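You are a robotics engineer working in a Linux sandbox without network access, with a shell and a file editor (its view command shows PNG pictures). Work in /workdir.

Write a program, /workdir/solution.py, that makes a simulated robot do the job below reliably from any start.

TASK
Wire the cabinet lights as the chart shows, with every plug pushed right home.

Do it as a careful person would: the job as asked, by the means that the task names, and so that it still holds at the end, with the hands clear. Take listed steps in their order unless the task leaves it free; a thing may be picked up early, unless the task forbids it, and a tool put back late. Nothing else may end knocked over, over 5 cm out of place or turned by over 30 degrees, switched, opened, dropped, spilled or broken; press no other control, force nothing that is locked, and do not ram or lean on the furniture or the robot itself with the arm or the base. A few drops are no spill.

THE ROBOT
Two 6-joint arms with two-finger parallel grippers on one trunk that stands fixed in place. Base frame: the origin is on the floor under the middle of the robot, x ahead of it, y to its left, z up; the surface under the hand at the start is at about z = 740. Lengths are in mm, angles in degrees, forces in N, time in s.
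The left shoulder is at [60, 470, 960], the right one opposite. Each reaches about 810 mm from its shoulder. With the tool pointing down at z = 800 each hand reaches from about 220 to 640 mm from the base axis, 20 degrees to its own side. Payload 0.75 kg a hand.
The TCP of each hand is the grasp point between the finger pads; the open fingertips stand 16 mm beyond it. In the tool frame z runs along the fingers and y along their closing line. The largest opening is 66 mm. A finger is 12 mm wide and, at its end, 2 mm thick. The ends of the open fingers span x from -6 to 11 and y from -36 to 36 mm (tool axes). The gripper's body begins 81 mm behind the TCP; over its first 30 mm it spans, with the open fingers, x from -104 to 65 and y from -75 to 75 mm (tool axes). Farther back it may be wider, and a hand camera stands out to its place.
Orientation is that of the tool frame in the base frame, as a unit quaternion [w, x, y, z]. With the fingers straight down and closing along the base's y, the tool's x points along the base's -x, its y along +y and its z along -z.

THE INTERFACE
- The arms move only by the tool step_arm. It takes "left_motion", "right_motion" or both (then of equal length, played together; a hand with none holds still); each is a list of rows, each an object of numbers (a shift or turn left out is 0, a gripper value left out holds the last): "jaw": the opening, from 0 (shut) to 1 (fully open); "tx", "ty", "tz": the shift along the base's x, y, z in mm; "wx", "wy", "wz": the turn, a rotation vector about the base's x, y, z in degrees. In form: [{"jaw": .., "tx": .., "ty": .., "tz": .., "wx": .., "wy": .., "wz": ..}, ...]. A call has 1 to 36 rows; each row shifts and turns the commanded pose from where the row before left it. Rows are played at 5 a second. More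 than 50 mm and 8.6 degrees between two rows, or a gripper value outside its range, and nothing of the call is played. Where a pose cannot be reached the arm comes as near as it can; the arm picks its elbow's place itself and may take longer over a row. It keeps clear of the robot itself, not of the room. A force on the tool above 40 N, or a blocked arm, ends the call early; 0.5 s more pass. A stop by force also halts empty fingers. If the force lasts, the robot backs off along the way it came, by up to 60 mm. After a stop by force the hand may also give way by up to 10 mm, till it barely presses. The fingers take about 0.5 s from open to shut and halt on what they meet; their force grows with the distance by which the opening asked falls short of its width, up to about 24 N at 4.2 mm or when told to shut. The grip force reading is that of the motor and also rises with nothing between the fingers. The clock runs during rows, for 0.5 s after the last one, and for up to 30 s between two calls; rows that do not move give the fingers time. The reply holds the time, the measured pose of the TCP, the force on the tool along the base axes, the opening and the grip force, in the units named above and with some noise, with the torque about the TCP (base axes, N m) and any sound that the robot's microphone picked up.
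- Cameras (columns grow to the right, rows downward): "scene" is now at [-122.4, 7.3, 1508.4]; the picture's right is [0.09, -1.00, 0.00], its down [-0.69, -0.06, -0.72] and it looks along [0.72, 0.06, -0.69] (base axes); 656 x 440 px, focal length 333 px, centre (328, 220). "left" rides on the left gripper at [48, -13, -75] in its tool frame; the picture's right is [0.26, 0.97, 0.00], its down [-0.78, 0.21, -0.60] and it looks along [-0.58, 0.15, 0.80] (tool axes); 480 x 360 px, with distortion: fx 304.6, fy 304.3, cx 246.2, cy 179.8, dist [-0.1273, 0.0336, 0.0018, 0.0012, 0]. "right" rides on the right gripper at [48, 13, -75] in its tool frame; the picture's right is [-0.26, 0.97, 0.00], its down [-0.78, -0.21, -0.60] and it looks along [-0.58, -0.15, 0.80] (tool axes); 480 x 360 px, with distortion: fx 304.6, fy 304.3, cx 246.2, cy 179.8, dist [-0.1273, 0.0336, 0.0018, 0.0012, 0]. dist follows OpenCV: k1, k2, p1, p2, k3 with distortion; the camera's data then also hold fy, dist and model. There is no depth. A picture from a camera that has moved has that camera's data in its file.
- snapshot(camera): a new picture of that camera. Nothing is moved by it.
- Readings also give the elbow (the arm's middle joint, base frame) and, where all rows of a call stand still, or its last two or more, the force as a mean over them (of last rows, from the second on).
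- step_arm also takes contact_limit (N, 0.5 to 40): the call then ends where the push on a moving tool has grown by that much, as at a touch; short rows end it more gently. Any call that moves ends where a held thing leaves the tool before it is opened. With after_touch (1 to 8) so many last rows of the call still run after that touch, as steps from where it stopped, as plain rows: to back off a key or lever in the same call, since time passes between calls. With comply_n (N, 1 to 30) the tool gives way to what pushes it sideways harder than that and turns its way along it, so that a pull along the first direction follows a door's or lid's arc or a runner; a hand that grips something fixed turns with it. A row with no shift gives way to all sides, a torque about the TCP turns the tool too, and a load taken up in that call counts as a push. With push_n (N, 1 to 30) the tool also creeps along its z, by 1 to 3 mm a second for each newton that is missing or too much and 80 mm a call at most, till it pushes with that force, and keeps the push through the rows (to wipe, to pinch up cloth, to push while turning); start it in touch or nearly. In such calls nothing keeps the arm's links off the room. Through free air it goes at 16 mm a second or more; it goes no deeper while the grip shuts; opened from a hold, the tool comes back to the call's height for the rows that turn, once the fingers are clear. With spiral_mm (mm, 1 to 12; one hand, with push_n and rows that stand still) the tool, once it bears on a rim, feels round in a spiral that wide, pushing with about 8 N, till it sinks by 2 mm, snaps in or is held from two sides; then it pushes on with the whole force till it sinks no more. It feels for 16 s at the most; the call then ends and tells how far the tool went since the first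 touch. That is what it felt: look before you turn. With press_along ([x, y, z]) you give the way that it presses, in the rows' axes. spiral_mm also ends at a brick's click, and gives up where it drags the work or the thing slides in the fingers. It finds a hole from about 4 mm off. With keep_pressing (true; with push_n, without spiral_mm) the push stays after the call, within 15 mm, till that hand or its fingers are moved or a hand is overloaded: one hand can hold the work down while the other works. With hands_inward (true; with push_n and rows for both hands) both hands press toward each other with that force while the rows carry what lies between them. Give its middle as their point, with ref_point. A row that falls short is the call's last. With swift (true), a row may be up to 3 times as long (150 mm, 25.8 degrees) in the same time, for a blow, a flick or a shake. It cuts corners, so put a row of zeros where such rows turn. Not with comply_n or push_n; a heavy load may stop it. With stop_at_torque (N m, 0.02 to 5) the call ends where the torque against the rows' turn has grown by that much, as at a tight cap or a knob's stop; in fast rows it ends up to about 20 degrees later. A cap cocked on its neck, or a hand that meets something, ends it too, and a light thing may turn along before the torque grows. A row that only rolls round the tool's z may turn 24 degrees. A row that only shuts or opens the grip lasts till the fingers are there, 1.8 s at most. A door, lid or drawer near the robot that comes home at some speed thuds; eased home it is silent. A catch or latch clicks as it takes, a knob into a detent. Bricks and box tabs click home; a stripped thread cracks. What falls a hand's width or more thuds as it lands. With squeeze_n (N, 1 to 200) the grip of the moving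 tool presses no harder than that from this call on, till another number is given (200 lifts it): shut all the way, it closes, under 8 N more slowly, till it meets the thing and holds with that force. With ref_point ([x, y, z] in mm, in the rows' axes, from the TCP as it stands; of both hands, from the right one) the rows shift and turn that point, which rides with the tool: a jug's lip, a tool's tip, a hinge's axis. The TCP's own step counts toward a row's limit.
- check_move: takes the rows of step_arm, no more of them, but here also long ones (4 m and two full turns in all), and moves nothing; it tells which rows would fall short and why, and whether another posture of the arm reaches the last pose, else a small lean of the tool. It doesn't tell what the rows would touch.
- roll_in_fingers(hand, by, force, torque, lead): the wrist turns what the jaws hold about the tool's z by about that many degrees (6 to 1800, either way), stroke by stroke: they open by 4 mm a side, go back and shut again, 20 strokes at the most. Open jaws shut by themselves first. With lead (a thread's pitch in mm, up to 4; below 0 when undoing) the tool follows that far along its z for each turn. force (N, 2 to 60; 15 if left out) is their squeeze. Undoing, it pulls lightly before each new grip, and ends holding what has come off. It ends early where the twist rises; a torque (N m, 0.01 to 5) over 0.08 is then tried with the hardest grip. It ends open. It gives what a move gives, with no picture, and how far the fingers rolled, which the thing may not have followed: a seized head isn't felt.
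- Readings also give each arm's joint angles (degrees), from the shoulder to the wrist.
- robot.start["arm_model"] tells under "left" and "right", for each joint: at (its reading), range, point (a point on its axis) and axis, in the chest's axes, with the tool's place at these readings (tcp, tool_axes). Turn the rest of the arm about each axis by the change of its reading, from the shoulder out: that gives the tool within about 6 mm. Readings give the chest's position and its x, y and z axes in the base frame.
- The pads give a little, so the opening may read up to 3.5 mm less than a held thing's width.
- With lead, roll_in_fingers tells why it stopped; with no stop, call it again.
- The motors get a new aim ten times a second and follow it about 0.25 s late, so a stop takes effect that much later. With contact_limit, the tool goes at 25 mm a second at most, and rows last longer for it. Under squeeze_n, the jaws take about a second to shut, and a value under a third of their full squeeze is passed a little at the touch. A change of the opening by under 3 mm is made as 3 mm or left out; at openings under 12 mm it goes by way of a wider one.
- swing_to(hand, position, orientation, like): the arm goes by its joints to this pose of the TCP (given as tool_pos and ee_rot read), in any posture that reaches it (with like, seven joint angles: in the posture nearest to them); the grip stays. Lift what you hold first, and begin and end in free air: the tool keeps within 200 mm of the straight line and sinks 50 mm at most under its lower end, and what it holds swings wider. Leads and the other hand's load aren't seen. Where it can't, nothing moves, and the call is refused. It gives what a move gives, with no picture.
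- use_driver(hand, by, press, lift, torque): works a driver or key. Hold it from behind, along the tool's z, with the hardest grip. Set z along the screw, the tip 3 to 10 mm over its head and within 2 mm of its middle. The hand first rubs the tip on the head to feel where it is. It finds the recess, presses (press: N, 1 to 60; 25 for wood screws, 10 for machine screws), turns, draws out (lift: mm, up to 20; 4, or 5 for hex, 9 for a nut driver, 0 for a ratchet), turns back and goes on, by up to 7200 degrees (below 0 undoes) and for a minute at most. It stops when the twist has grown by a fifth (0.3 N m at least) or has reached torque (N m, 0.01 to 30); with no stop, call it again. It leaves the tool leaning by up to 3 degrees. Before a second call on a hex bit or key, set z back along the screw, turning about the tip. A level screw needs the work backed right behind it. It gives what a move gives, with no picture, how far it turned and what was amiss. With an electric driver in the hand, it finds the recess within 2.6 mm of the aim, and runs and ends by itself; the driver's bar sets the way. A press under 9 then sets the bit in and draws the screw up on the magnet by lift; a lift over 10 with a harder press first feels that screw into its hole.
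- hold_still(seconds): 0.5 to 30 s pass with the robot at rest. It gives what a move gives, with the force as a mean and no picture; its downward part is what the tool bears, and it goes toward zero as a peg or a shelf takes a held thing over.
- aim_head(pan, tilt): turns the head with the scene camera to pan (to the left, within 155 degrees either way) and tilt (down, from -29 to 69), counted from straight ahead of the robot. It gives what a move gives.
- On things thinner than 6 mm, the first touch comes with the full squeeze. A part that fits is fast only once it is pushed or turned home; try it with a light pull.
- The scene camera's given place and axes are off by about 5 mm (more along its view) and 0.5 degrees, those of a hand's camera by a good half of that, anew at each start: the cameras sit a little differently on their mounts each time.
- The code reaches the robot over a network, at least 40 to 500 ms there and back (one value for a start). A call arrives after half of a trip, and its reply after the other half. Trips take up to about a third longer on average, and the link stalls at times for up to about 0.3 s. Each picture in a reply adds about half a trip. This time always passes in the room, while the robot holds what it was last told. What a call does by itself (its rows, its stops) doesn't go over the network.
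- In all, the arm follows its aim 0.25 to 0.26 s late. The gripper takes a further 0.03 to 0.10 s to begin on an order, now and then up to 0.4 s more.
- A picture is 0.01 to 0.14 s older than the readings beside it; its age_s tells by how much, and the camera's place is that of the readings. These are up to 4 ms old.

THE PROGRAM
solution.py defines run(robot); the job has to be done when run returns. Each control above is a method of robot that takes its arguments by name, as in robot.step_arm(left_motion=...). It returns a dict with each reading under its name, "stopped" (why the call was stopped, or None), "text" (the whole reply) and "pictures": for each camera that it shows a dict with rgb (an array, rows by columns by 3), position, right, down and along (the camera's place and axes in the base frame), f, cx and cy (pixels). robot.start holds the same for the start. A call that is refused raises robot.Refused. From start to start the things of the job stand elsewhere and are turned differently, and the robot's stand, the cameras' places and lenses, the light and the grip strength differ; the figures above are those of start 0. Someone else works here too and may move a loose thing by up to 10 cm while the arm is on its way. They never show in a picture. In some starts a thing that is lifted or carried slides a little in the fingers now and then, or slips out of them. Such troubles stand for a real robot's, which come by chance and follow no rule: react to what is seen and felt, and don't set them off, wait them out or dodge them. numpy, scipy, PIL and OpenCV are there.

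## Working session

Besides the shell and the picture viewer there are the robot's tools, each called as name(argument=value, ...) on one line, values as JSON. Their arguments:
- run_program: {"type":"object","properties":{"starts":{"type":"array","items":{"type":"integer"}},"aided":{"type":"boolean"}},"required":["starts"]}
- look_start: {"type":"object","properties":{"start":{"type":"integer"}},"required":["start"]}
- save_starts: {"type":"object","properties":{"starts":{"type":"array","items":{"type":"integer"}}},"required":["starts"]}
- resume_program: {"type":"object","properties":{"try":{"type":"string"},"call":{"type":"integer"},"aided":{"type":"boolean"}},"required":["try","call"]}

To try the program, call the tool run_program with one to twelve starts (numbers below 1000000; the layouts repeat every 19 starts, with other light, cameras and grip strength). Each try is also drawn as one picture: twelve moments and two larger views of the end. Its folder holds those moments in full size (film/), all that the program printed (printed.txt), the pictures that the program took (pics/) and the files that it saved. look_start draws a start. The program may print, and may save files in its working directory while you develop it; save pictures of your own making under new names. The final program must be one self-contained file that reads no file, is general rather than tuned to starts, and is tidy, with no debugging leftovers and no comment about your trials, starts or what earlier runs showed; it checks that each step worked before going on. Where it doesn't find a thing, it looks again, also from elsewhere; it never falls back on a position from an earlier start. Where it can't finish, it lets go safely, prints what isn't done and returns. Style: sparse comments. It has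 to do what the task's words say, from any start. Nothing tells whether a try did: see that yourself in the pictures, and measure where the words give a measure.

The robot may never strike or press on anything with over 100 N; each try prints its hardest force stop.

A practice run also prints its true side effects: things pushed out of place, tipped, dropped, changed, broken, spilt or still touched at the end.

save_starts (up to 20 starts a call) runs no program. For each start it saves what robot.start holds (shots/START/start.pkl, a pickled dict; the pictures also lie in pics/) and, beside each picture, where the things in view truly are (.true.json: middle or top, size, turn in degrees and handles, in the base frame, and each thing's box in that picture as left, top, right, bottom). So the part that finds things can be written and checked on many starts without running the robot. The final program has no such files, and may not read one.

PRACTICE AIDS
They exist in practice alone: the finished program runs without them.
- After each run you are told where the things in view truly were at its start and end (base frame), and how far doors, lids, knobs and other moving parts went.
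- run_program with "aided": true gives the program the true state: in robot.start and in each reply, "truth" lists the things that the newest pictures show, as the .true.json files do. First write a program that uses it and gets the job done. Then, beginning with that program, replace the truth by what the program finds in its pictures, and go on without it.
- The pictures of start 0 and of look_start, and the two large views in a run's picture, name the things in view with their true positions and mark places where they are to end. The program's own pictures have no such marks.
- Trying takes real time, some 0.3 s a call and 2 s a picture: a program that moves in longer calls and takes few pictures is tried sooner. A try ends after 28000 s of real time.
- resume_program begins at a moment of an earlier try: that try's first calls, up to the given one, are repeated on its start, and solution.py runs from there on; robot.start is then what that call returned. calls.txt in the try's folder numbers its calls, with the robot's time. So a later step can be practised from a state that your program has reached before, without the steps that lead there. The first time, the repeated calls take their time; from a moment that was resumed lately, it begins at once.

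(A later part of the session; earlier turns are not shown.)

```bash
cd /workdir && ls && wc -l src/*.py && cat build.sh && cat src/a_geometry.py src/c_arm.py
```

```text
an1.py
build.sh
core.py
dev.py
devhook.py
draw.py
ev.py
exp1.py
exp2.py
exp3.py
exp4.py
exp5.py
finger.pkl
fit2.py
fitfinger.py
fitmodel.py
ins.py
k1.py
k2.py
k3.py
k4.py
k5.py
k6.py
logwrap.py
mont.py
odd.py
pics
plot.py
probe1.py
replay.py
runs
set7.pkl
shots
smoke.py
solution.py
src
src_v1
src_v2
src_v3
start0
startviews.pkl
t1.py
tr.sh
v
views4.pkl
vw.py
y1.py
y10.py
y11.py
y12.py
y13.py
y14.py
y15.py
y16.py
y17.py
y18.py
y19.py
y2.py
y3.py
y4.py
y5.py
y6.py
y7.py
y8.py
y9.py
z1.py
z2.py
z3.py
z4.py
z5.py
z6.py
z7.py
   85 src/a_geometry.py
  331 src/b_vision.py
  224 src/c_arm.py
  208 src/d_find.py
  611 src/e_task.py
 1459 total
#!/bin/bash
cd /workdir; cat src/[a-e]_*.py > core.py; cat core.py "$@" > solution.py
"""Wire the cabinet lights: carry each plug over the boxes and push it home in its socket.

All planning is done in the panel frame: x points into the sockets from the boxes' front faces,
y runs along the row of boxes to the left, z is up from the panel. Lengths in mm, angles in degrees.
"""
from collections import namedtuple

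import cv2
import numpy as np
from scipy.spatial.transform import Rotation

# name: middle, width, colour
BOXES = {
    "driver": (280, 130, (135, 150, 170)),
    "switch": (155, 70, (30, 80, 190)),
    "lamp A": (60, 70, (170, 175, 185)),
    "splitter": (-75, 140, (215, 120, 45)),
    "lamp B": (-210, 70, (170, 175, 185)),
    "lamp C": (-310, 70, (170, 175, 185)),
}
SOCKETS = {
    "driver OUT": 250, "switch IN": 172, "switch OUT": 138, "splitter IN": -24,
    "lamp A": 60, "splitter A": -58, "splitter B": -92, "lamp B": -210, "splitter C": -126, "lamp C": -310,
}
CHART = [
    ("black", "driver OUT", "switch IN"),
    ("black", "switch OUT", "splitter IN"),
    ("white", "lamp A", "splitter A"),
    ("white", "splitter B", "lamp B"),
    ("white", "splitter C", "lamp C"),
]
SOCKET_KIND = {name: kind for kind, *names in CHART for name in names}
PARTNER = {name: other for _, *names in CHART for name, other in (names, names[::-1])}
BOX_DEPTH, BOX_HEIGHT, SOCKET_Z = 71.7, 24.6, 12.0
PANEL_X, PANEL_Y, PANEL_Z, TABLE_Z = (-135, 260), (-372, 352), 758.0, -18.0
PINS = {"black": (3.175, 30.0), "white": (1.75, 14.0)}
BODY_LENGTH, BODY_WIDTH, BOOT_LENGTH, CABLE_LENGTH = 26.0, 13.0, 10.0, 300.0
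X, Y, Z = np.eye(3)


class Trouble(Exception):
    """A step that could not be done."""


def unit(v):
    return v / np.maximum(np.linalg.norm(v, axis=-1, keepdims=True), 1e-9)


def turn(vector):
    return Rotation.from_rotvec(vector, degrees=True).as_matrix()


def pose(position=(0, 0, 0), rotation=np.eye(3)):
    matrix = np.eye(4)
    matrix[:3, :3], matrix[:3, 3] = rotation, position
    return matrix


def inverse(matrix):
    return pose(-matrix[:3, :3].T @ matrix[:3, 3], matrix[:3, :3].T)


def carry(matrix, points):
    return np.asarray(points, float) @ matrix[:3, :3].T + matrix[:3, 3]


def nudged(matrix, step):
    """The pose shifted by step[:3] and turned about its own origin by step[3:], both in the outer axes."""
    return pose(matrix[:3, 3] + step[:3], turn(step[3:]) @ matrix[:3, :3])


def offset(start, end):
    twist = Rotation.from_matrix(end[:3, :3] @ start[:3, :3].T).as_rotvec(degrees=True)
    return np.r_[end[:3, 3] - start[:3, 3], twist]


def hand_pose(position, pitch=0.0, yaw=0.0):
    """Fingers down, then leaning forward by pitch, then turned by yaw."""
    return pose(position, turn(yaw * Z) @ turn(-pitch * Y) @ np.diag([-1.0, 1.0, -1.0]))


def heading(matrix):
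    return np.degrees(np.arctan2(matrix[1, 0], matrix[0, 0]))


ROW_KEYS = ("tx", "ty", "tz", "wx", "wy", "wz")
JOINTS = [0, 1, 3, 4, 5, 6]
FULL_OPENING = 66.0
GRIPPER_CORNERS = np.array([(x, y, -81) for x in (-104, 65) for y in (-75, 75)])
# The wrist's distance from the shoulder: what is planned with, and what is never passed.
REACH, FULL_REACH = 588.0, 600.0
# The robot's own trunk in the base frame, with a margin.
TRUNK_FRONT, TRUNK_TOP = 190.0, 845.0


def read_pose(reply, side):
    w, x, y, z = reply[side + "_ee_rot"]
    return pose(reply[side + "_tool_pos"], Rotation.from_quat([x, y, z, w]).as_matrix())


class Arm:
    """One arm with its camera. It learns from the pictures where the hand truly is, and moves it against friction."""

    def __init__(self, robot, side, base):
        self.robot, self.side, self.base = robot, side, base
        self.sign = 1 if side == "left" else -1
        self.model = robot.start["arm_model"][side]
        self.reply = robot.start
        self.mount = None
        # Errors of the readings: six joint offsets, then a pose error that wanders as the arm moves.
        self.errors = np.zeros(12)
        self.doubt = np.diag(np.repeat([0.7, 3.0, 0.0, 0.0], 3) ** 2)
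        self.last_fix = None
        # Each joint stays put until its aim is a band away; slack is where the aim stands within that band.
        self.band = np.array([0.2, 0.75, 0.27, 0.12, 0.14, 0.12])
        self.slack = np.zeros(6)
        self.refresh()

    def refresh(self):
        chest = self.base @ pose(self.robot.start["chest position"], np.array(self.robot.start["chest axes"]).T)
        self.shoulder = carry(chest, self.model["point"][1])
        self.jacobian = self.tool_motions(chest)
        self.error_map = np.c_[self.jacobian, np.eye(6)]
        self.reading = self.base @ read_pose(self.reply, self.side)
        self.pose = nudged(self.reading, self.error_map @ self.errors)

    @property
    def angles(self):
        return np.array(self.reply[self.side + "_joint angles"])[JOINTS]

    @property
    def opening(self):
        return self.reply[self.side + "_opening"]

    @property
    def force(self):
        return np.linalg.norm(self.reply[self.side + "_ft_force"])

    def tool_motions(self, frame):
        """The tool's motion for one degree of each joint, with the chest at this frame."""
        axes, points = [], []
        for joint, angle in zip(JOINTS, self.angles):
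            axis, point = unit(np.array(self.model["axis"][joint])), np.array(self.model["point"][joint])
            axes.append(frame[:3, :3] @ axis)
            points.append(carry(frame, point))
            rotation = turn(axis * (angle - self.model["at"][joint]))
            frame = frame @ pose(point - rotation @ point, rotation)
        return np.c_[np.radians(np.cross(axes, carry(frame, self.model["tcp"]) - np.array(points))), axes].T

    def as_read(self, hand):
        return nudged(hand, -self.error_map @ self.errors)

    def stretch(self, hand):
        """How far the wrist would be from the shoulder with the hand at this pose."""
        return np.linalg.norm(carry(self.as_read(hand), -200 * Z) - self.shoulder)

    def within_reach(self, hand, reach=REACH - 8):
        inward = unit(self.shoulder - carry(self.as_read(hand), -200 * Z))
        return nudged(hand, np.r_[max(self.stretch(hand) - reach, 0) * inward, 0, 0, 0])

    def clears_trunk(self, hand):
        x, _, z = carry(inverse(self.base) @ self.as_read(hand), GRIPPER_CORNERS).T
        return ((x > TRUNK_FRONT) | (z > TRUNK_TOP)).all()

    def twist(self, hand):
        """How far the wrist is rolled from its middle with the hand at this pose."""
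        x, y, _ = hand[:3, 3] - self.shoulder
        return (heading(hand) - np.degrees(np.arctan2(y, x))) % 360 - 180

    def play(self, steps, opening=None, rest=2, **options):
        """Play rows of pose steps, given in the panel's axes."""
        before, jacobian = self.angles, self.jacobian
        to_base = self.base[:3, :3].T
        rows = [dict(zip(ROW_KEYS, map(float, np.r_[to_base @ step[:3], to_base @ step[3:]]))) for step in steps]
        rows += [{"tx": 0.0} for _ in range(rest)]
        if opening is not None:
            rows[0]["jaw"] = float(opening / FULL_OPENING)
        self.reply = self.robot.step_arm(**{self.side + "_motion": rows}, **options)
        self.refresh()
        moved = self.angles - before
        asked = np.linalg.lstsq((jacobian + self.jacobian) / 2, sum(steps, np.zeros(6)), rcond=1e-3)[0]
        slack = np.where(abs(moved) > 0.25, self.band * np.sign(moved), self.slack + asked - moved)
        self.slack = np.clip(slack, -self.band, self.band)
        return self.reply

    def steps_for(self, change, pace=30.0):
        count = int(max(1, np.ceil(np.linalg.norm(change[:3]) / pace), np.ceil(np.linalg.norm(change[3:]) / 6)))
        return [change / count] * count

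    def take_up(self, change):
        """The extra step that brings each joint's aim to the edge of its band, ready for this motion."""
        jacobian = self.jacobian
        wanted = np.linalg.lstsq(jacobian, change, rcond=1e-3)[0]
        edge = np.where(abs(wanted) > 0.02, self.band * np.sign(wanted), self.slack)
        return jacobian @ (edge - self.slack)

    def move(self, *goals, opening=None, pace=30.0, **options):
        """Move through these poses, never rolling the wrist by way of its stop."""
        path = [self.pose]
        for goal in goals:
            if abs(self.twist(goal) - self.twist(path[-1])) > 150:
                middle = (path[-1][:3, 3] + goal[:3, 3]) / 2
                roll = (self.twist(goal) + self.twist(path[-1])) / 2 - self.twist(hand_pose(middle))
                path.append(hand_pose(middle, 0, roll))
            path.append(self.within_reach(goal, FULL_REACH))
        legs = [offset(start, end) for start, end in zip(path, path[1:])]
        steps = [step for leg in legs for step in self.steps_for(leg, pace)]
        steps[0] = steps[0] + self.take_up(legs[0])
        for first in range(0, len(steps), 32):
            self.play(steps[first:first + 32], opening, 1, **options)
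            if self.reply["stopped"] or "out of reach" in self.reply["text"]:
                raise Trouble(f"the {self.side} hand was stopped on its way")

    def travel(self, goal, height, **options):
        """Rise to the height, cross over and sink to the goal."""
        start = self.pose
        over = [self.within_reach(pose((*place[:2, 3], max(place[2, 3], height)), place[:3, :3]), REACH + 4)
                for place in (start, goal)]
        self.move(*over[int(start[2, 3] > height - 5):], *[goal] * int(goal[2, 3] < height), **options)

    def settle(self, goal, within, opening=None):
        """Move until the hand is at the goal."""
        for _ in range(4):
            self.move(goal, opening=opening)
            miss = offset(self.pose, goal)
            if np.linalg.norm(miss[:3]) < within and np.linalg.norm(miss[3:]) < within:
                break

    def press(self, direction, force, rows, steps=(), **options):
        direction = self.base[:3, :3].T @ unit(direction)
        return self.play(steps, None, rows, push_n=force, press_along=direction.tolist(), **options)

    def rebase(self, base):
        """Take the panel's new place, to be confirmed by the next fix."""
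        self.base = base
        self.doubt[6:, 6:] += np.diag(np.repeat([5.0, 0.7], 3) ** 2)
        self.refresh()

    def jaws(self, opening, rest=5, **options):
        return self.play([], opening, rest, **options)

    def look(self):
        view = View(self.robot.snapshot(camera=self.side)["pictures"][self.side])
        return self.register(view)

    def register(self, view):
        if self.mount is None:
            self.mount = self.find_mount(view)
        hide_fingers(view, self.mount, self.opening)
        view.camera = self.pose @ self.mount
        return view

    def find_mount(self, view):
        """The camera's true place on the gripper, from where the open fingers show in its picture."""
        given = inverse(read_pose(self.reply, self.side)) @ view.camera
        outline = finger_outline(self.opening)
        fit = fit_outline(view, lambda _: outline, lambda shift: inverse(pose(shift) @ given),
                          np.eye(3) * 16.0, reach=24, spans=(10, 7, 5, 3, 2, 2))
        if fit.share < 0.5:
            raise Trouble(f"the {self.side} camera does not show its fingers")
        return pose(fit.values) @ given

    def fix(self, view, wide=False):
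        """Correct the hand's pose by the boxes in the view; tells whether they were recognised."""
        doubt = self.doubt.copy()
        if wide:
            doubt[6:, 6:] += np.diag(np.repeat([12.0, 1.5], 3) ** 2)
        elif self.last_fix is None:
            return False
        else:
            travel = offset(self.last_fix, self.reading)
            way = np.linalg.norm(travel[:3]) / 100 + np.linalg.norm(travel[3:]) / 12
            doubt[6:, 6:] += np.diag(np.repeat([0.7 + 1.2 * way, 0.15 + 0.4 * way], 3) ** 2)
        mapping, guess = self.error_map, self.pose
        prior = mapping @ doubt @ mapping.T

        def place(error):
            return inverse(nudged(guess, error) @ self.mount)

        if wide:
            start = offset(guess, match_row(view, 50, np.arange(-9, 9.1, 1.5))[0] @ inverse(self.mount))
            fit = fit_outline(view, panel_outline, place, prior, 4, start, spans=(8, 6, 5, 4, 3, 3, 2, 2))
        else:
            fit = fit_outline(view, panel_outline, place, prior, reach=12)
        if fit.support < (80 if wide else 15) or fit.share < 0.55:
            return False
        gain = doubt @ mapping.T @ np.linalg.inv(prior)
        self.errors = self.errors + gain @ fit.values
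        self.errors[6:] += offset(nudged(self.reading, mapping @ self.errors), nudged(guess, fit.values))
        self.refresh()
        self.doubt = doubt - gain @ (prior - fit.covariance) @ gain.T
        self.last_fix = self.reading
        view.camera = self.pose @ self.mount
        return True


def find_panel(picture):
    """The robot's base in the panel frame, from a picture of the scene camera, or None."""
    view = View(picture)
    given = view.camera
    view.camera = pose((-380, 0, -PANEL_Z)) @ given
    camera, likeness = match_row(view, 300, np.arange(-24, 25, 2.0))
    if likeness < 0.35:
        return None
    view.camera = camera
    view.camera, _ = match_row(view, 20, np.arange(-1.5, 1.6, 0.25))
    return view.camera @ inverse(given)
```

```bash
cd /workdir && cat src/b_vision.py
```

```text
class View:
    """A picture with its lens, the camera's pose and a mask of what the fingers hide."""

    def __init__(self, picture):
        self.rgb = picture["rgb"].astype(np.float32)
        self.focal = np.array([picture["f"], picture.get("fy", picture["f"])])
        self.centre = np.array([picture["cx"], picture["cy"]])
        self.dist = np.array(picture.get("dist", np.zeros(5)), float)
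        axes = np.column_stack([picture["right"], picture["down"], picture["along"]])
        self.camera = pose(picture["position"], Rotation.from_matrix(axes).as_matrix())
        self.clear = np.ones(self.rgb.shape[:2], np.float32)

    def pixels(self, points):
        """Pixels of points in the camera's frame; those far outside the lens's field are sent off the picture."""
        flat = points[..., :2] / np.maximum(points[..., 2:], 1e-3)
        x, y = flat[..., 0], flat[..., 1]
        r2 = np.minimum(x * x + y * y, 2.0)
        k1, k2, p1, p2, _ = self.dist
        gain = 1 + k1 * r2 + k2 * r2 * r2
        near = r2 < 2.0
        bent = np.stack([x * gain + near * (2 * p1 * x * y + p2 * (r2 + 2 * x * x)),
                         y * gain + near * (p1 * (r2 + 2 * y * y) + 2 * p2 * x * y)], -1)
        return np.clip(bent * self.focal + self.centre, -8000, 8000)

    def project(self, points):
        return self.pixels(carry(inverse(self.camera), points))

    def shows(self, pixels):
        return sample(self.clear, pixels) > 0.99

    def flatten(self, xs, ys, z):
        """The level plane at height z as a picture, rows along xs, with the mask of where it is seen."""
        grid = np.stack(np.meshgrid(xs, ys, [z], indexing="ij"), -1)[:, :, 0]
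        pixels = self.project(grid)
        return sample(self.rgb, pixels), self.shows(pixels)


def sample(image, pixels):
    count = pixels[..., 0].size
    flat = np.zeros((-(-count // 512) * 512 + 512, 2), np.float32)
    flat[:count] = pixels.reshape(-1, 2)
    values = cv2.remap(image, flat.reshape(-1, 512, 2), None, cv2.INTER_LINEAR)
    return values.reshape(len(flat), -1)[:count].reshape(pixels.shape[:-1] + image.shape[2:])


# Points on an object's edges. tint is the direction of the colour step going inward (zero: any step).
Edges = namedtuple("Edges", "point tangent inward tint weight")
BRIGHT, DARK, ANY = np.full(3, 0.577), np.full(3, -0.577), np.zeros(3)


def edges(points, tangents, inwards, tint, weight=1.0):
    points = np.asarray(points, float)
    spread = [np.broadcast_to(np.asarray(part, float), points.shape) for part in (tangents, inwards, tint)]
    return Edges(points, *spread, np.full(len(points), weight))


def joined(groups):
    return Edges(*[np.concatenate(parts) for parts in zip(*groups)])


def subset(outline, keep):
    return Edges(*[part[keep] for part in outline])


def line_edges(start, end, inward, tint, weight=1.0, spacing=3.0):
    start, end = np.array(start, float), np.array(end, float)
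    length = np.linalg.norm(end - start)
    steps = np.linspace(2.0, length - 2.0, max(2, int(length / spacing)))[:, None] / length
    return edges(start + steps * (end - start), unit(end - start), inward, tint, weight)


def ring_edges(middle, radius, first, second, count, tint, weight=1.0):
    angles = np.linspace(0, 2 * np.pi, count, endpoint=False)[:, None]
    outward = np.cos(angles) * first + np.sin(angles) * second
    return edges(middle + radius * outward, np.cross(np.cross(first, second), outward), -outward, tint, weight)


def edge_normals(view, outline, placed):
    """Pixels and inward normals of edge points, for an object at the pose `placed` in the camera's frame."""
    pixels = view.pixels(carry(placed, outline.point))
    along = unit(view.pixels(carry(placed, outline.point + 0.05 * outline.tangent)) - pixels)
    inward = view.pixels(carry(placed, outline.point + 0.05 * outline.inward)) - pixels
    normals = np.column_stack([-along[:, 1], along[:, 0]])
    return pixels, normals * np.sign((normals * inward).sum(1))[:, None]


def edge_steps(view, outline, pixels, normals, span):
    """The colour step at each offset along each normal."""
    offsets = np.arange(-span - 1, span + 1.01, 0.5)
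    across = np.column_stack([-normals[:, 1], normals[:, 0]])[:, None]
    line = pixels[:, None] + offsets[None, :, None] * normals[:, None]
    profile = sum(sample(view.rgb, line + side * across) for side in (-1, 0, 1)) / 3
    step = profile[:, 4:] - profile[:, :-4]
    steps = np.where(outline.tint.any(1)[:, None], (step * outline.tint[:, None]).sum(2), np.linalg.norm(step, axis=2))
    seen = view.shows(line)
    return offsets[2:-2], np.where(seen[:, 4:] & seen[:, :-4], steps, 0.0)


def find_edges(view, outline, pixels, normals, span):
    offsets, steps = edge_steps(view, outline, pixels, normals, span + 0.5)
    best = np.argmax(np.sqrt(np.maximum(steps, 0)) * (1 - 0.3 * (offsets / span) ** 2), axis=1)
    best = np.clip(best, 1, len(offsets) - 2)
    rows = np.arange(len(best))
    before, peak, after = (steps[rows, best + k] for k in (-1, 0, 1))
    bend = np.minimum(before - 2 * peak + after, -1e-6)
    found = offsets[best] + 0.5 * np.clip(0.5 * (before - after) / bend, -2, 2)
    return found, np.where((before > 0) & (after > 0), np.clip((peak - 6) / 20, 0, 1), 0.0)


def best_shift(view, outline, pixels, normals, reach):
    """The shift of the whole outline in the picture that meets the most edges, and how well it does."""
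    offsets, steps = edge_steps(view, outline, pixels, normals, 1.5 * reach)
    steps = np.sqrt(np.clip(steps, 0, 80)) * outline.weight[:, None]
    axis = np.arange(-reach, reach + 0.1)
    shifts = np.stack(np.meshgrid(axis, axis), -1).reshape(-1, 2)
    index = np.rint((normals @ shifts.T - offsets[0]) * 2).astype(int)
    score = np.take_along_axis(steps, np.clip(index, 0, len(offsets) - 1), 1).sum(0)
    score *= 1 - 0.1 * (shifts ** 2).sum(1) / reach ** 2
    return shifts[score.argmax()], score.max()


Fit = namedtuple("Fit", "values covariance support share")


def fit_outline(view, outline_at, place, prior, reach=0, start=None, spans=(4, 3, 2, 2)):
    """Fit the parameters of place(), an object's pose in the camera's frame, to the edges in the picture."""
    information = np.linalg.inv(prior)
    values = np.zeros(len(prior)) if start is None else np.array(start, float)
    for number, span in enumerate(spans):
        outline = outline_at(place(values))
        pixels, normals = edge_normals(view, outline, place(values))
        if reach and number == 0 and len(pixels):
            pixels = pixels + best_shift(view, outline, pixels, normals, reach)[0]
        seen = view.shows(pixels + 2 * normals) & view.shows(pixels - 2 * normals)
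        if seen.sum() < 6:
            return Fit(values, prior, 0.0, 0.0)
        outline, pixels, normals = subset(outline, seen), pixels[seen], normals[seen]
        found, strength = find_edges(view, outline, pixels, normals, span)
        goal = (pixels * normals).sum(1) + found

        def misses(trial):
            return (view.pixels(carry(place(trial), outline.point)) * normals).sum(1) - goal

        for scale in (np.inf if reach and number == 0 else span, span / 2, span / 4):
            miss = misses(values)
            slope = np.column_stack([(misses(values + step) - miss) / 0.01 for step in 0.01 * np.eye(len(values))])
            weight = strength * outline.weight / (1 + (miss / scale) ** 2)
            total = information + slope.T @ (slope * weight[:, None])
            values = values - np.linalg.solve(total, slope.T @ (weight * miss) + information @ values)
    support = (strength * outline.weight)[np.abs(misses(values)) < 1.0].sum()
    return Fit(values, np.linalg.inv(total), support, support / outline.weight.sum())


def label_edges(near, far, middle, half):
    z, left, right = BOX_HEIGHT + 0.5, middle + half, middle - half
    return [line_edges((near, right, z), (near, left, z), X, BRIGHT),
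            line_edges((far, right, z), (far, left, z), -X, BRIGHT),
            line_edges((near, right, z), (far, right, z), Y, BRIGHT),
            line_edges((near, left, z), (far, left, z), -Y, BRIGHT)]


def panel_faces():
    """The printed and moulded edges of the boxes, each group with the direction from which it can be seen."""
    groups = []
    for name, (middle, width, _) in BOXES.items():
        left, right, back, top = middle + width / 2, middle - width / 2, BOX_DEPTH - 0.7, BOX_HEIGHT - 0.7
        if name.startswith("lamp"):
            groups.append((ring_edges(np.array([44.6, middle, 25.7]), 24.8, X, Y, 40, BRIGHT), Z))
        else:
            groups += [(side, Z) for side in label_edges(37.1, 55.5, middle, width / 2 - 7)]
        groups += [(line_edges((back, right, top), (back, left, top), -X, ANY, 0.4, 5), -X),
                   (line_edges((0, left - 0.7, top), (back, left - 0.7, top), -Y, ANY, 0.4, 5), -Y),
                   (line_edges((0, right + 0.7, top), (back, right + 0.7, top), Y, ANY, 0.4, 5), Y),
                   (line_edges((0.7, right, 0.7), (0.7, left, 0.7), Z, ANY, 0.25, 5), -X)]
    for name, y in SOCKETS.items():
        groups += [(side, Z) for side in label_edges(3.85, 17.2, y, 12.15)]
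        groups.append((ring_edges(np.array([0, y, SOCKET_Z]), PINS[SOCKET_KIND[name]][0] + 0.27, Y, Z, 12, DARK), -X))
    return joined([group for group, _ in groups]), np.concatenate([[face] * len(group.point) for group, face in groups])


PANEL_EDGES, PANEL_FACING = panel_faces()


def panel_outline(placed):
    to_camera = unit(inverse(placed)[:3, 3] - PANEL_EDGES.point)
    least = np.where(PANEL_FACING[:, 1] == 0, 0.3, 0.05)
    return subset(PANEL_EDGES, (to_camera * PANEL_FACING).sum(1) > least)


def row_template(xs, ys):
    """The tops of the boxes as seen from above."""
    x, y = np.meshgrid(xs, ys, indexing="ij")
    image = np.full(x.shape + (3,), (130, 150, 150), np.float32)
    row = (x > 0) & (x < BOX_DEPTH)
    image[row & (abs(y) < 345)] = (80, 85, 85)
    for name, (middle, width, colour) in BOXES.items():
        image[row & (abs(y - middle) < width / 2)] = colour
        if name.startswith("lamp"):
            image[np.hypot(x - 44.6, y - middle) < 24.8] = (235, 235, 220)
        else:
            image[(abs(x - 46.3) < 9.2) & (abs(y - middle) < width / 2 - 7)] = 200
    for middle in SOCKETS.values():
        image[(abs(x - 10.5) < 6.7) & (abs(y - middle) < 12.2)] = 200
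    return image


def detail(image, seen):
    seen = seen.astype(np.float32)
    mean = cv2.GaussianBlur(image * seen[..., None], (0, 0), 5) / (cv2.GaussianBlur(seen, (0, 0), 5)[..., None] + 1e-6)
    return (image - mean) * seen[..., None]


def match_row(view, reach, yaws):
    """Search the row of boxes near where the view's pose puts it; gives the camera's pose and the likeness."""
    xs, ys = np.arange(-20.0, 92, 2), np.arange(-380.0, 380, 2)
    template = row_template(xs, ys)
    template = detail(template, np.ones(template.shape[:2]))
    wide_x, wide_y = np.arange(-20.0 - reach, 92 + reach, 2), np.arange(-380.0 - reach, 380 + reach, 2)
    given, best = view.camera, (None, -1.0)
    for yaw in yaws:
        view.camera = pose(given[:3, 3], turn(yaw * Z) @ given[:3, :3])
        image, seen = view.flatten(wide_x, wide_y, BOX_HEIGHT)
        image = detail(image, seen)
        energy = cv2.matchTemplate((image ** 2).sum(2), np.ones(template.shape[:2], np.float32), cv2.TM_CCORR)
        likeness = cv2.matchTemplate(image, template, cv2.TM_CCORR) / np.sqrt((energy + 1e6) * (template ** 2).sum())
        i, j = np.unravel_index(likeness.argmax(), likeness.shape)
        if likeness[i, j] > best[1]:
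            best = (pose((reach - 2 * i, reach - 2 * j, 0)) @ view.camera, likeness[i, j])
    view.camera = given
    return best


def finger_outline(opening):
    groups = []
    for side in (1, -1):
        flip = np.array([1, side, 1])
        heel, toe = np.array([7.9, opening / 2, 16.2]) * flip, np.array([-1.8, opening / 2, 16.2]) * flip
        back = heel + 2.05 * side * Y
        groups += [line_edges(back, back + np.array([6.0, 13.1, -30]) * flip, -X, DARK),
                   line_edges(toe, toe + np.array([-12.5, 3.5, -35]) * flip, side * Y, DARK),
                   line_edges(heel, toe, side * Y, DARK, spacing=1.8)]
    return joined(groups)


FINGER_PARTS = [
    [(7.9, 0, 16.2), (7.9, 2.1, 16.2), (-1.8, 0, 16.2), (18, 24, -33), (18, 4.5, -33), (-28, 7.3, -57), (-28, 40, -57)],
    [(x, y, z) for x, z in ((19, -31), (12, -26), (24, -45), (-28, -57), (-10, -30)) for y in (12, 75)],
]


def fill_hull(view, mask, points, value):
    """Paint the outline of a convex solid, given by its corners in the camera's frame."""
    pairs = np.triu_indices(len(points), 1)
    steps = np.linspace(0, 1, 5)[:, None, None]
    dense = points[pairs[0]] * steps + points[pairs[1]] * (1 - steps)
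    hull = cv2.convexHull(np.rint(view.pixels(dense.reshape(-1, 3)) * 8).astype(np.int32))
    cv2.fillConvexPoly(mask, hull, value, cv2.LINE_8, 3)


def hide_fingers(view, mount, opening):
    for side in (1, -1):
        for part in FINGER_PARTS:
            corners = (np.array(part, float) + opening / 2 * Y) * [1, side, 1]
            fill_hull(view, view.clear, carry(inverse(mount), corners), 0.0)
    view.clear = cv2.erode(view.clear, np.ones((3, 3), np.uint8))


# A plug's outline as it shows, less the mirroring edges: body length, width and rounding, pin radius and reach.
PLUG_LOOKS = {"black": (25.2, 12.3, 1.4, 3.15, 43.0), "white": (25.8, 13.0, 1.95, 1.6, 26.5)}


def plug_parts(kind):
    """Body, boot and pin as clouds of corners; x runs along the pin from the middle of the body."""
    length, width, rounding, radius, tip = PLUG_LOOKS[kind]

    def rings(*sections):
        angles = np.linspace(0, 2 * np.pi, 16, endpoint=False)
        return np.array([(x, r * np.cos(a), r * np.sin(a)) for x, r in sections for a in angles])

    signs = np.array([(a, b, c) for a in (1, -1) for b in (1, -1) for c in (1, -1)])
    corner = np.array([length, width, width]) / 2 - rounding + rounding * unit(np.array([X, Y, Z, X + Y, Y + Z, X + Z]))
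    body = (signs[:, None] * corner).reshape(-1, 3)
    boot = rings((-length / 2, 4.0), (-length / 2 - BOOT_LENGTH, 2.8))
    dome = [(tip - radius + radius * np.sin(a), radius * np.cos(a)) for a in np.radians([0, 25, 50, 75])]
    return body, boot, rings((length / 2, radius), *dome)


PLUG_PARTS = {kind: plug_parts(kind) for kind in PINS}
PLUG_TINT = {"black": DARK, "white": unit(np.array([1.0, 0.2, 0.4]))}


def plug_outline(kind, placed):
    """The plug's silhouette as seen from the camera; a white one also shows the near edge of its top."""
    parts = PLUG_PARTS[kind]
    flats = [(seen[:, :2] / seen[:, 2:] * 300).astype(np.float32) for seen in (carry(placed, part) for part in parts)]
    orders = [cv2.convexHull(flat, returnPoints=False)[:, 0] for flat in flats]
    groups = []
    for number, (part, flat, order) in enumerate(zip(parts, flats, orders)):
        loop = np.r_[order, order[0]]
        lengths = np.r_[0, np.cumsum(np.linalg.norm(np.diff(flat[loop], axis=0), axis=1))]
        marks = np.linspace(0, lengths[-1], (64, 20, 36)[number], endpoint=False)
        side = np.searchsorted(lengths, marks, "right") - 1
        share = ((marks - lengths[side]) / np.diff(lengths)[side])[:, None]
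        first, second = loop[side], loop[side + 1]
        points = part[first] + share * (part[second] - part[first])
        spots = flat[first] + share * (flat[second] - flat[first])
        keep = np.ones(len(points), bool) if number != 1 else points[:, 0] > part[:, 0].min() + 1
        for other in set(range(3)) - {number}:
            hull = flats[other][orders[other]]
            keep &= [cv2.pointPolygonTest(hull, (float(u), float(v)), True) < -0.7 for u, v in spots]
        at_tip = points[:, 0] > part[:, 0].max() - PINS[kind][0]
        tint, weight = (ANY, 0.5 + at_tip) if number == 2 else (PLUG_TINT[kind], 1.0)
        tangents = unit(part[second] - part[first])
        if number == 0 and kind == "white":
            weight = np.where(points[:, 2] < 0, 0.5, 1.0)
        groups.append(subset(edges(points, tangents, unit(part.mean(0) - points), tint, weight), keep))
    eye = inverse(placed)[:3, 3]
    if kind == "white" and abs(eye[0]) > BODY_LENGTH:
        x, z = np.sign(eye[0]) * (BODY_LENGTH / 2 - 0.7), BODY_WIDTH / 2 - 0.6
        groups.append(line_edges((x, -6, z), (x, 6, z), -x * X, ANY, spacing=1.2))
    return joined(groups)


def hide_plug(view, kind, placed):
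    mask = np.ones_like(view.clear)
    for part in PLUG_PARTS[kind]:
        corners = np.rint(view.pixels(carry(placed, part)) * 8).astype(np.int32)
        cv2.fillConvexPoly(mask, cv2.convexHull(corners), 0.0, cv2.LINE_8, 3)
    view.clear = view.clear * cv2.erode(mask, np.ones((3, 3), np.uint8))
```

```bash
cd /workdir && cat src/d_find.py
```

```text
Plug = namedtuple("Plug", "kind pose share cable")
SHADE_RANGE = {"black": (0.5, 1.15), "white": (0.0, 0.7)}

PLUG_TOP = [(x, y, BODY_WIDTH / 2) for x in range(-10, 11) for y in (-3, 0, 3)]


def ground(x, y):
    """The height of what a plug would lie on."""
    on_panel = (x > PANEL_X[0]) & (x < PANEL_X[1]) & (y > PANEL_Y[0]) & (y < PANEL_Y[1])
    height = np.where(on_panel, 0.0, TABLE_Z)
    for middle, width, _ in BOXES.values():
        height = np.where((x > 0) & (x < BOX_DEPTH) & (abs(y - middle) < width / 2), BOX_HEIGHT, height)
    return height


def panel_colour(view):
    xs = np.r_[np.arange(PANEL_X[0], -20, 3), np.arange(BOX_DEPTH + 20, PANEL_X[1], 3)]
    image, seen = view.flatten(xs, np.arange(*PANEL_Y, 3), 0.0)
    if seen.sum() < 100:
        raise Trouble("the panel is not in view")
    return np.median(image[seen], axis=0)


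def lead_coloured(kind, ratio):
    """Whether colours, given as ratios to the panel's, could be those of such a lead."""
    red, green, blue = np.moveaxis(ratio, -1, 0)
    neutral = (red > 0.9 * green) & (red < 1.3 * green) & (blue > 0.85 * green) & (blue < 1.25 * green)
    return neutral & (green < 0.6 if kind == "black" else (red > 0.95) & (red > 1.025 * green))


class Level:
    """A level of the view as a map in mm, on which leads of one colour stand out bright."""

    def __init__(self, view, kind, z):
        self.kind, self.xs, self.ys = kind, np.arange(-220.0, 285), np.arange(-430.0, 430)
        image, self.seen = view.flatten(self.xs, self.ys, z)
        ratio = np.where(self.seen[..., None], image / panel_colour(view), 1.0).astype(np.float32)
        ratio = cv2.GaussianBlur(ratio, (0, 0), 0.8)
        self.shade = (np.log(ratio + 0.08) @ PLUG_TINT[kind]).astype(np.float32)
        self.coloured = cv2.blur(lead_coloured(kind, ratio).astype(np.float32), (3, 3))

    def at(self, image, points):
        return sample(image, (points - [self.xs[0], self.ys[0]])[..., ::-1])

    def likely_plugs(self):
        """Places and headings where the map looks like a plug's body with its boot, best first."""
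        shade, responses = np.clip(self.shade, *SHADE_RANGE[self.kind]), []
        yaws, (u, v) = np.arange(0, 360, 10), np.mgrid[-32:33, -32:33]
        for angle in np.radians(yaws):
            x, y = u * np.cos(angle) + v * np.sin(angle), abs(v * np.cos(angle) - u * np.sin(angle))
            inside = (abs(x) < 13) & (y < 6.5) | (x < 0) & (x > -27) & (y < 3.5)
            around = (abs(x) < 24) & (y < 15) & ((y > 9) | (x > 16))
            responses.append(cv2.filter2D(shade, -1, inside / inside.sum() - around / around.sum()))
        best = np.max(responses, axis=0) * cv2.blur(self.coloured, (9, 9))
        rows, columns = np.nonzero((best == cv2.dilate(best, np.ones((15, 15)))) & (best > 0.08))
        turns = yaws[np.array(responses)[:, rows, columns].argmax(0)]
        return np.column_stack([self.xs[rows], self.ys[columns], turns])[np.argsort(-best[rows, columns])]

    def ridge(self, points, angles):
        along = np.stack([np.cos(angles), np.sin(angles)], -1)
        across = along[..., ::-1] * [-1, 1]
        middle, left, right = (sum(self.at(self.shade, points + side * across + step * along) for step in (-2, 0, 2)) / 3
                               for side in (0, 5, -5))
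        contrast = np.clip(np.minimum(middle - left, middle - right) / 0.3, 0, 1)
        return contrast * (0.3 + 0.7 * self.at(self.coloured, points))

    def follow(self, plug):
        """The likeliest course of the plug's cable, in steps of 4 mm, up to where it is lost."""
        points = carry(plug, [(-BODY_LENGTH / 2 - BOOT_LENGTH + 2, side, 0) for side in range(-3, 4)])[:, :2]
        angles, scores = np.full(len(points), np.radians(heading(plug) + 180)), np.zeros(len(points))
        paths, bends = points[:, None], np.linspace(-0.3, 0.3, 7)
        best, best_score = paths[0, :0], 0.0
        for _ in range(int(CABLE_LENGTH / 4) + 3):
            angles = (angles[:, None] + bends).ravel()
            parents = np.repeat(np.arange(len(points)), len(bends))
            points = points[parents] + 4 * np.column_stack([np.cos(angles), np.sin(angles)])
            scores = (scores[:, None] - 3 * bends ** 2).ravel() + self.ridge(points, angles) - 0.25
            order = np.argsort(-scores)
            cells = np.rint(np.c_[points / 1.5, angles / 0.15])[order]
            keep = order[np.sort(np.unique(cells, axis=0, return_index=True)[1])[:150]]
            paths = np.concatenate([paths[parents[keep]], points[keep, None]], 1)
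            points, angles, scores = points[keep], angles[keep], scores[keep]
            if scores[0] > best_score:
                best, best_score = paths[0], scores[0]
            if scores[0] < best_score - 3:
                break
        return best


def behind_box(view, points):
    ray = points[:, None] + unit(view.camera[:3, 3] - points)[:, None] * np.array([-1.0, 4, 10, 20])[:, None]
    return ((ground(ray[..., 0], ray[..., 1]) == BOX_HEIGHT) & (ray[..., 2] < BOX_HEIGHT - 5)).any(1)


def fit_plug(view, kind, guess, doubt, reach, hops=0, roll=0.0):
    """Fit a plug that may be off the guess by this much along and about its own axes; each hop tries other turns."""
    free, to_camera = np.flatnonzero(doubt), inverse(view.camera)
    spread, rolled = np.array(doubt, float)[free], turn(roll * X)

    def place(values):
        step = np.eye(6)[:, free] @ values
        return to_camera @ guess @ pose(step[:3], turn(step[3:]) @ rolled)

    def outline_at(placed):
        outline = plug_outline(kind, placed)
        return subset(outline, ~behind_box(view, carry(view.camera @ placed, outline.point)))

    def merit(fit):
        return fit.share * min(1.0, fit.support / 25) - 0.015 * ((fit.values / spread) ** 2).sum()

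    prior = np.diag(spread ** 2)
    best = fit_outline(view, outline_at, place, prior, reach)
    turns = [size * spread * (free == axis) for axis in (3, 4, 5) if doubt[axis] > 3
             for size in ((-1.5, -0.7, 0.7, 1.5) if axis == 4 else (-1, 1))]
    for _ in range(hops):
        rival = max((fit_outline(view, outline_at, place, prior, reach, best.values + step) for step in turns), key=merit)
        if merit(rival) < merit(best) + 0.01:
            break
        best = rival
    return view.camera @ place(best.values) @ pose(rotation=rolled.T), best.share * min(1.0, best.support / 25)


def along_ray(view, plug, scale):
    eye = view.camera[:3, 3]
    return pose(eye + scale * (plug[:3, 3] - eye), plug[:3, :3])


def ray_scale(view, plug, z):
    """The factor on the plug's distance from the camera that puts it at height z."""
    return (view.camera[2, 3] - z) / (view.camera[2, 3] - plug[2, 3])


def colour_ratios(view, points):
    pixels = view.project(points)
    return sample(view.rgb, pixels) * view.shows(pixels)[:, None] / panel_colour(view)


def body_coloured(view, kind, plug):
    return lead_coloured(kind, colour_ratios(view, carry(plug, PLUG_TOP))).mean() > 0.6


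def plug_coloured(view, kind, plug):
    """Whether body and boot have the lead's colour all over, and a black plug's pin is bright."""
    top = colour_ratios(view, carry(plug, PLUG_TOP))
    boot = colour_ratios(view, carry(plug, [(x, y, 2) for x in range(-24, -16) for y in (-1, 0, 1)]))
    pin = colour_ratios(view, carry(plug, [(x, 0, 1) for x in range(22, 40)]))
    if kind == "black":
        return min(lead_coloured(kind, top).mean(), lead_coloured(kind, boot).mean(), (pin[:, 1] > 0.65).mean()) > 0.6
    unlettered = np.percentile(top[:, 1], 8) > 0.7 * np.percentile(top[:, 1], 80)
    return unlettered and lead_coloured(kind, top).mean() > 0.7 and np.median(boot[:, 0]) > 0.9


def sunk(plug):
    """Whether the plug would lie inside a box."""
    x, y, z = carry(plug, [(x, y, 0) for x in (-10, 0, 10) for y in (-3, 3)]).T
    return (z < ground(x, y) - 9).any()


def fit_loose(view, kind, x, y, z, yaw):
    """The plug, flat or tilted, that best fits at about this place and heading."""
    fits = [fit_plug(view, kind, pose((x, y, z), turn((yaw + swing) * Z)), (10, 10, 0, 0, 0, 10), 5)
            for swing in (0, -12, 12)]
    flat, share = max(fits, key=lambda fit: fit[1])
    if 0.35 < share < 0.8:
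        tilted = fit_plug(view, kind, flat, (10, 10, 8, 10, 16, 8), 4, hops=2)
        if tilted[1] > share + 0.12:
            return tilted
    return flat, share


def find_plugs(view, kind, level):
    """The plugs of this colour that lie on this level, each with the course of its cable."""
    spots, cables, found = Level(view, kind, level + 8).likely_plugs(), Level(view, kind, level + 4), []
    on_level = np.any([ground(spots[:, 0] + step, spots[:, 1]) == level for step in (-20, 0, 20)], axis=0)
    for x, y, yaw in spots[on_level][:12]:
        for about in (0, 180):
            plug, share = fit_loose(view, kind, x, y, level + BODY_WIDTH / 2, yaw + about)
            if share > 0.5 and not sunk(plug) and plug_coloured(view, kind, plug):
                flat = along_ray(view, plug, ray_scale(view, plug, level + BODY_WIDTH / 2))
                found.append(Plug(kind, plug, share, cables.follow(flat)))
    return distinct([plug for plug in found if len(plug.cable) >= 3])


def distinct(found):
    """Of plugs found at one place, the one seen best, with the longest cable seen there."""
    plugs = []
    for plug in sorted(found, key=lambda plug: -plug.share - 0.02 * min(len(plug.cable), 10)):
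        if all(distance(plug.pose, other.pose) > 24 for other in plugs):
            alike = [other.cable for other in found if distance(plug.pose, other.pose) < 8 and other.pose[:3, 0] @ plug.pose[:3, 0] > 0.9]
            plugs.append(plug._replace(cable=max(alike, key=len)))
    return plugs


def distance(first, second):
    return np.linalg.norm(first[:2, 3] - second[:2, 3])


def dip(plug):
    """How far the pin points below the level."""
    return -np.degrees(np.arcsin(plug[2, 0]))


def joins(plug, other):
    """Whether the plug's cable runs into the other plug's boot."""
    boot = carry(other.pose, (-BODY_LENGTH / 2 - BOOT_LENGTH - 8, 0, 0))[:2]
    return len(plug.cable) > 50 and np.linalg.norm(plug.cable[50:] - boot, axis=1).min() < 7
```

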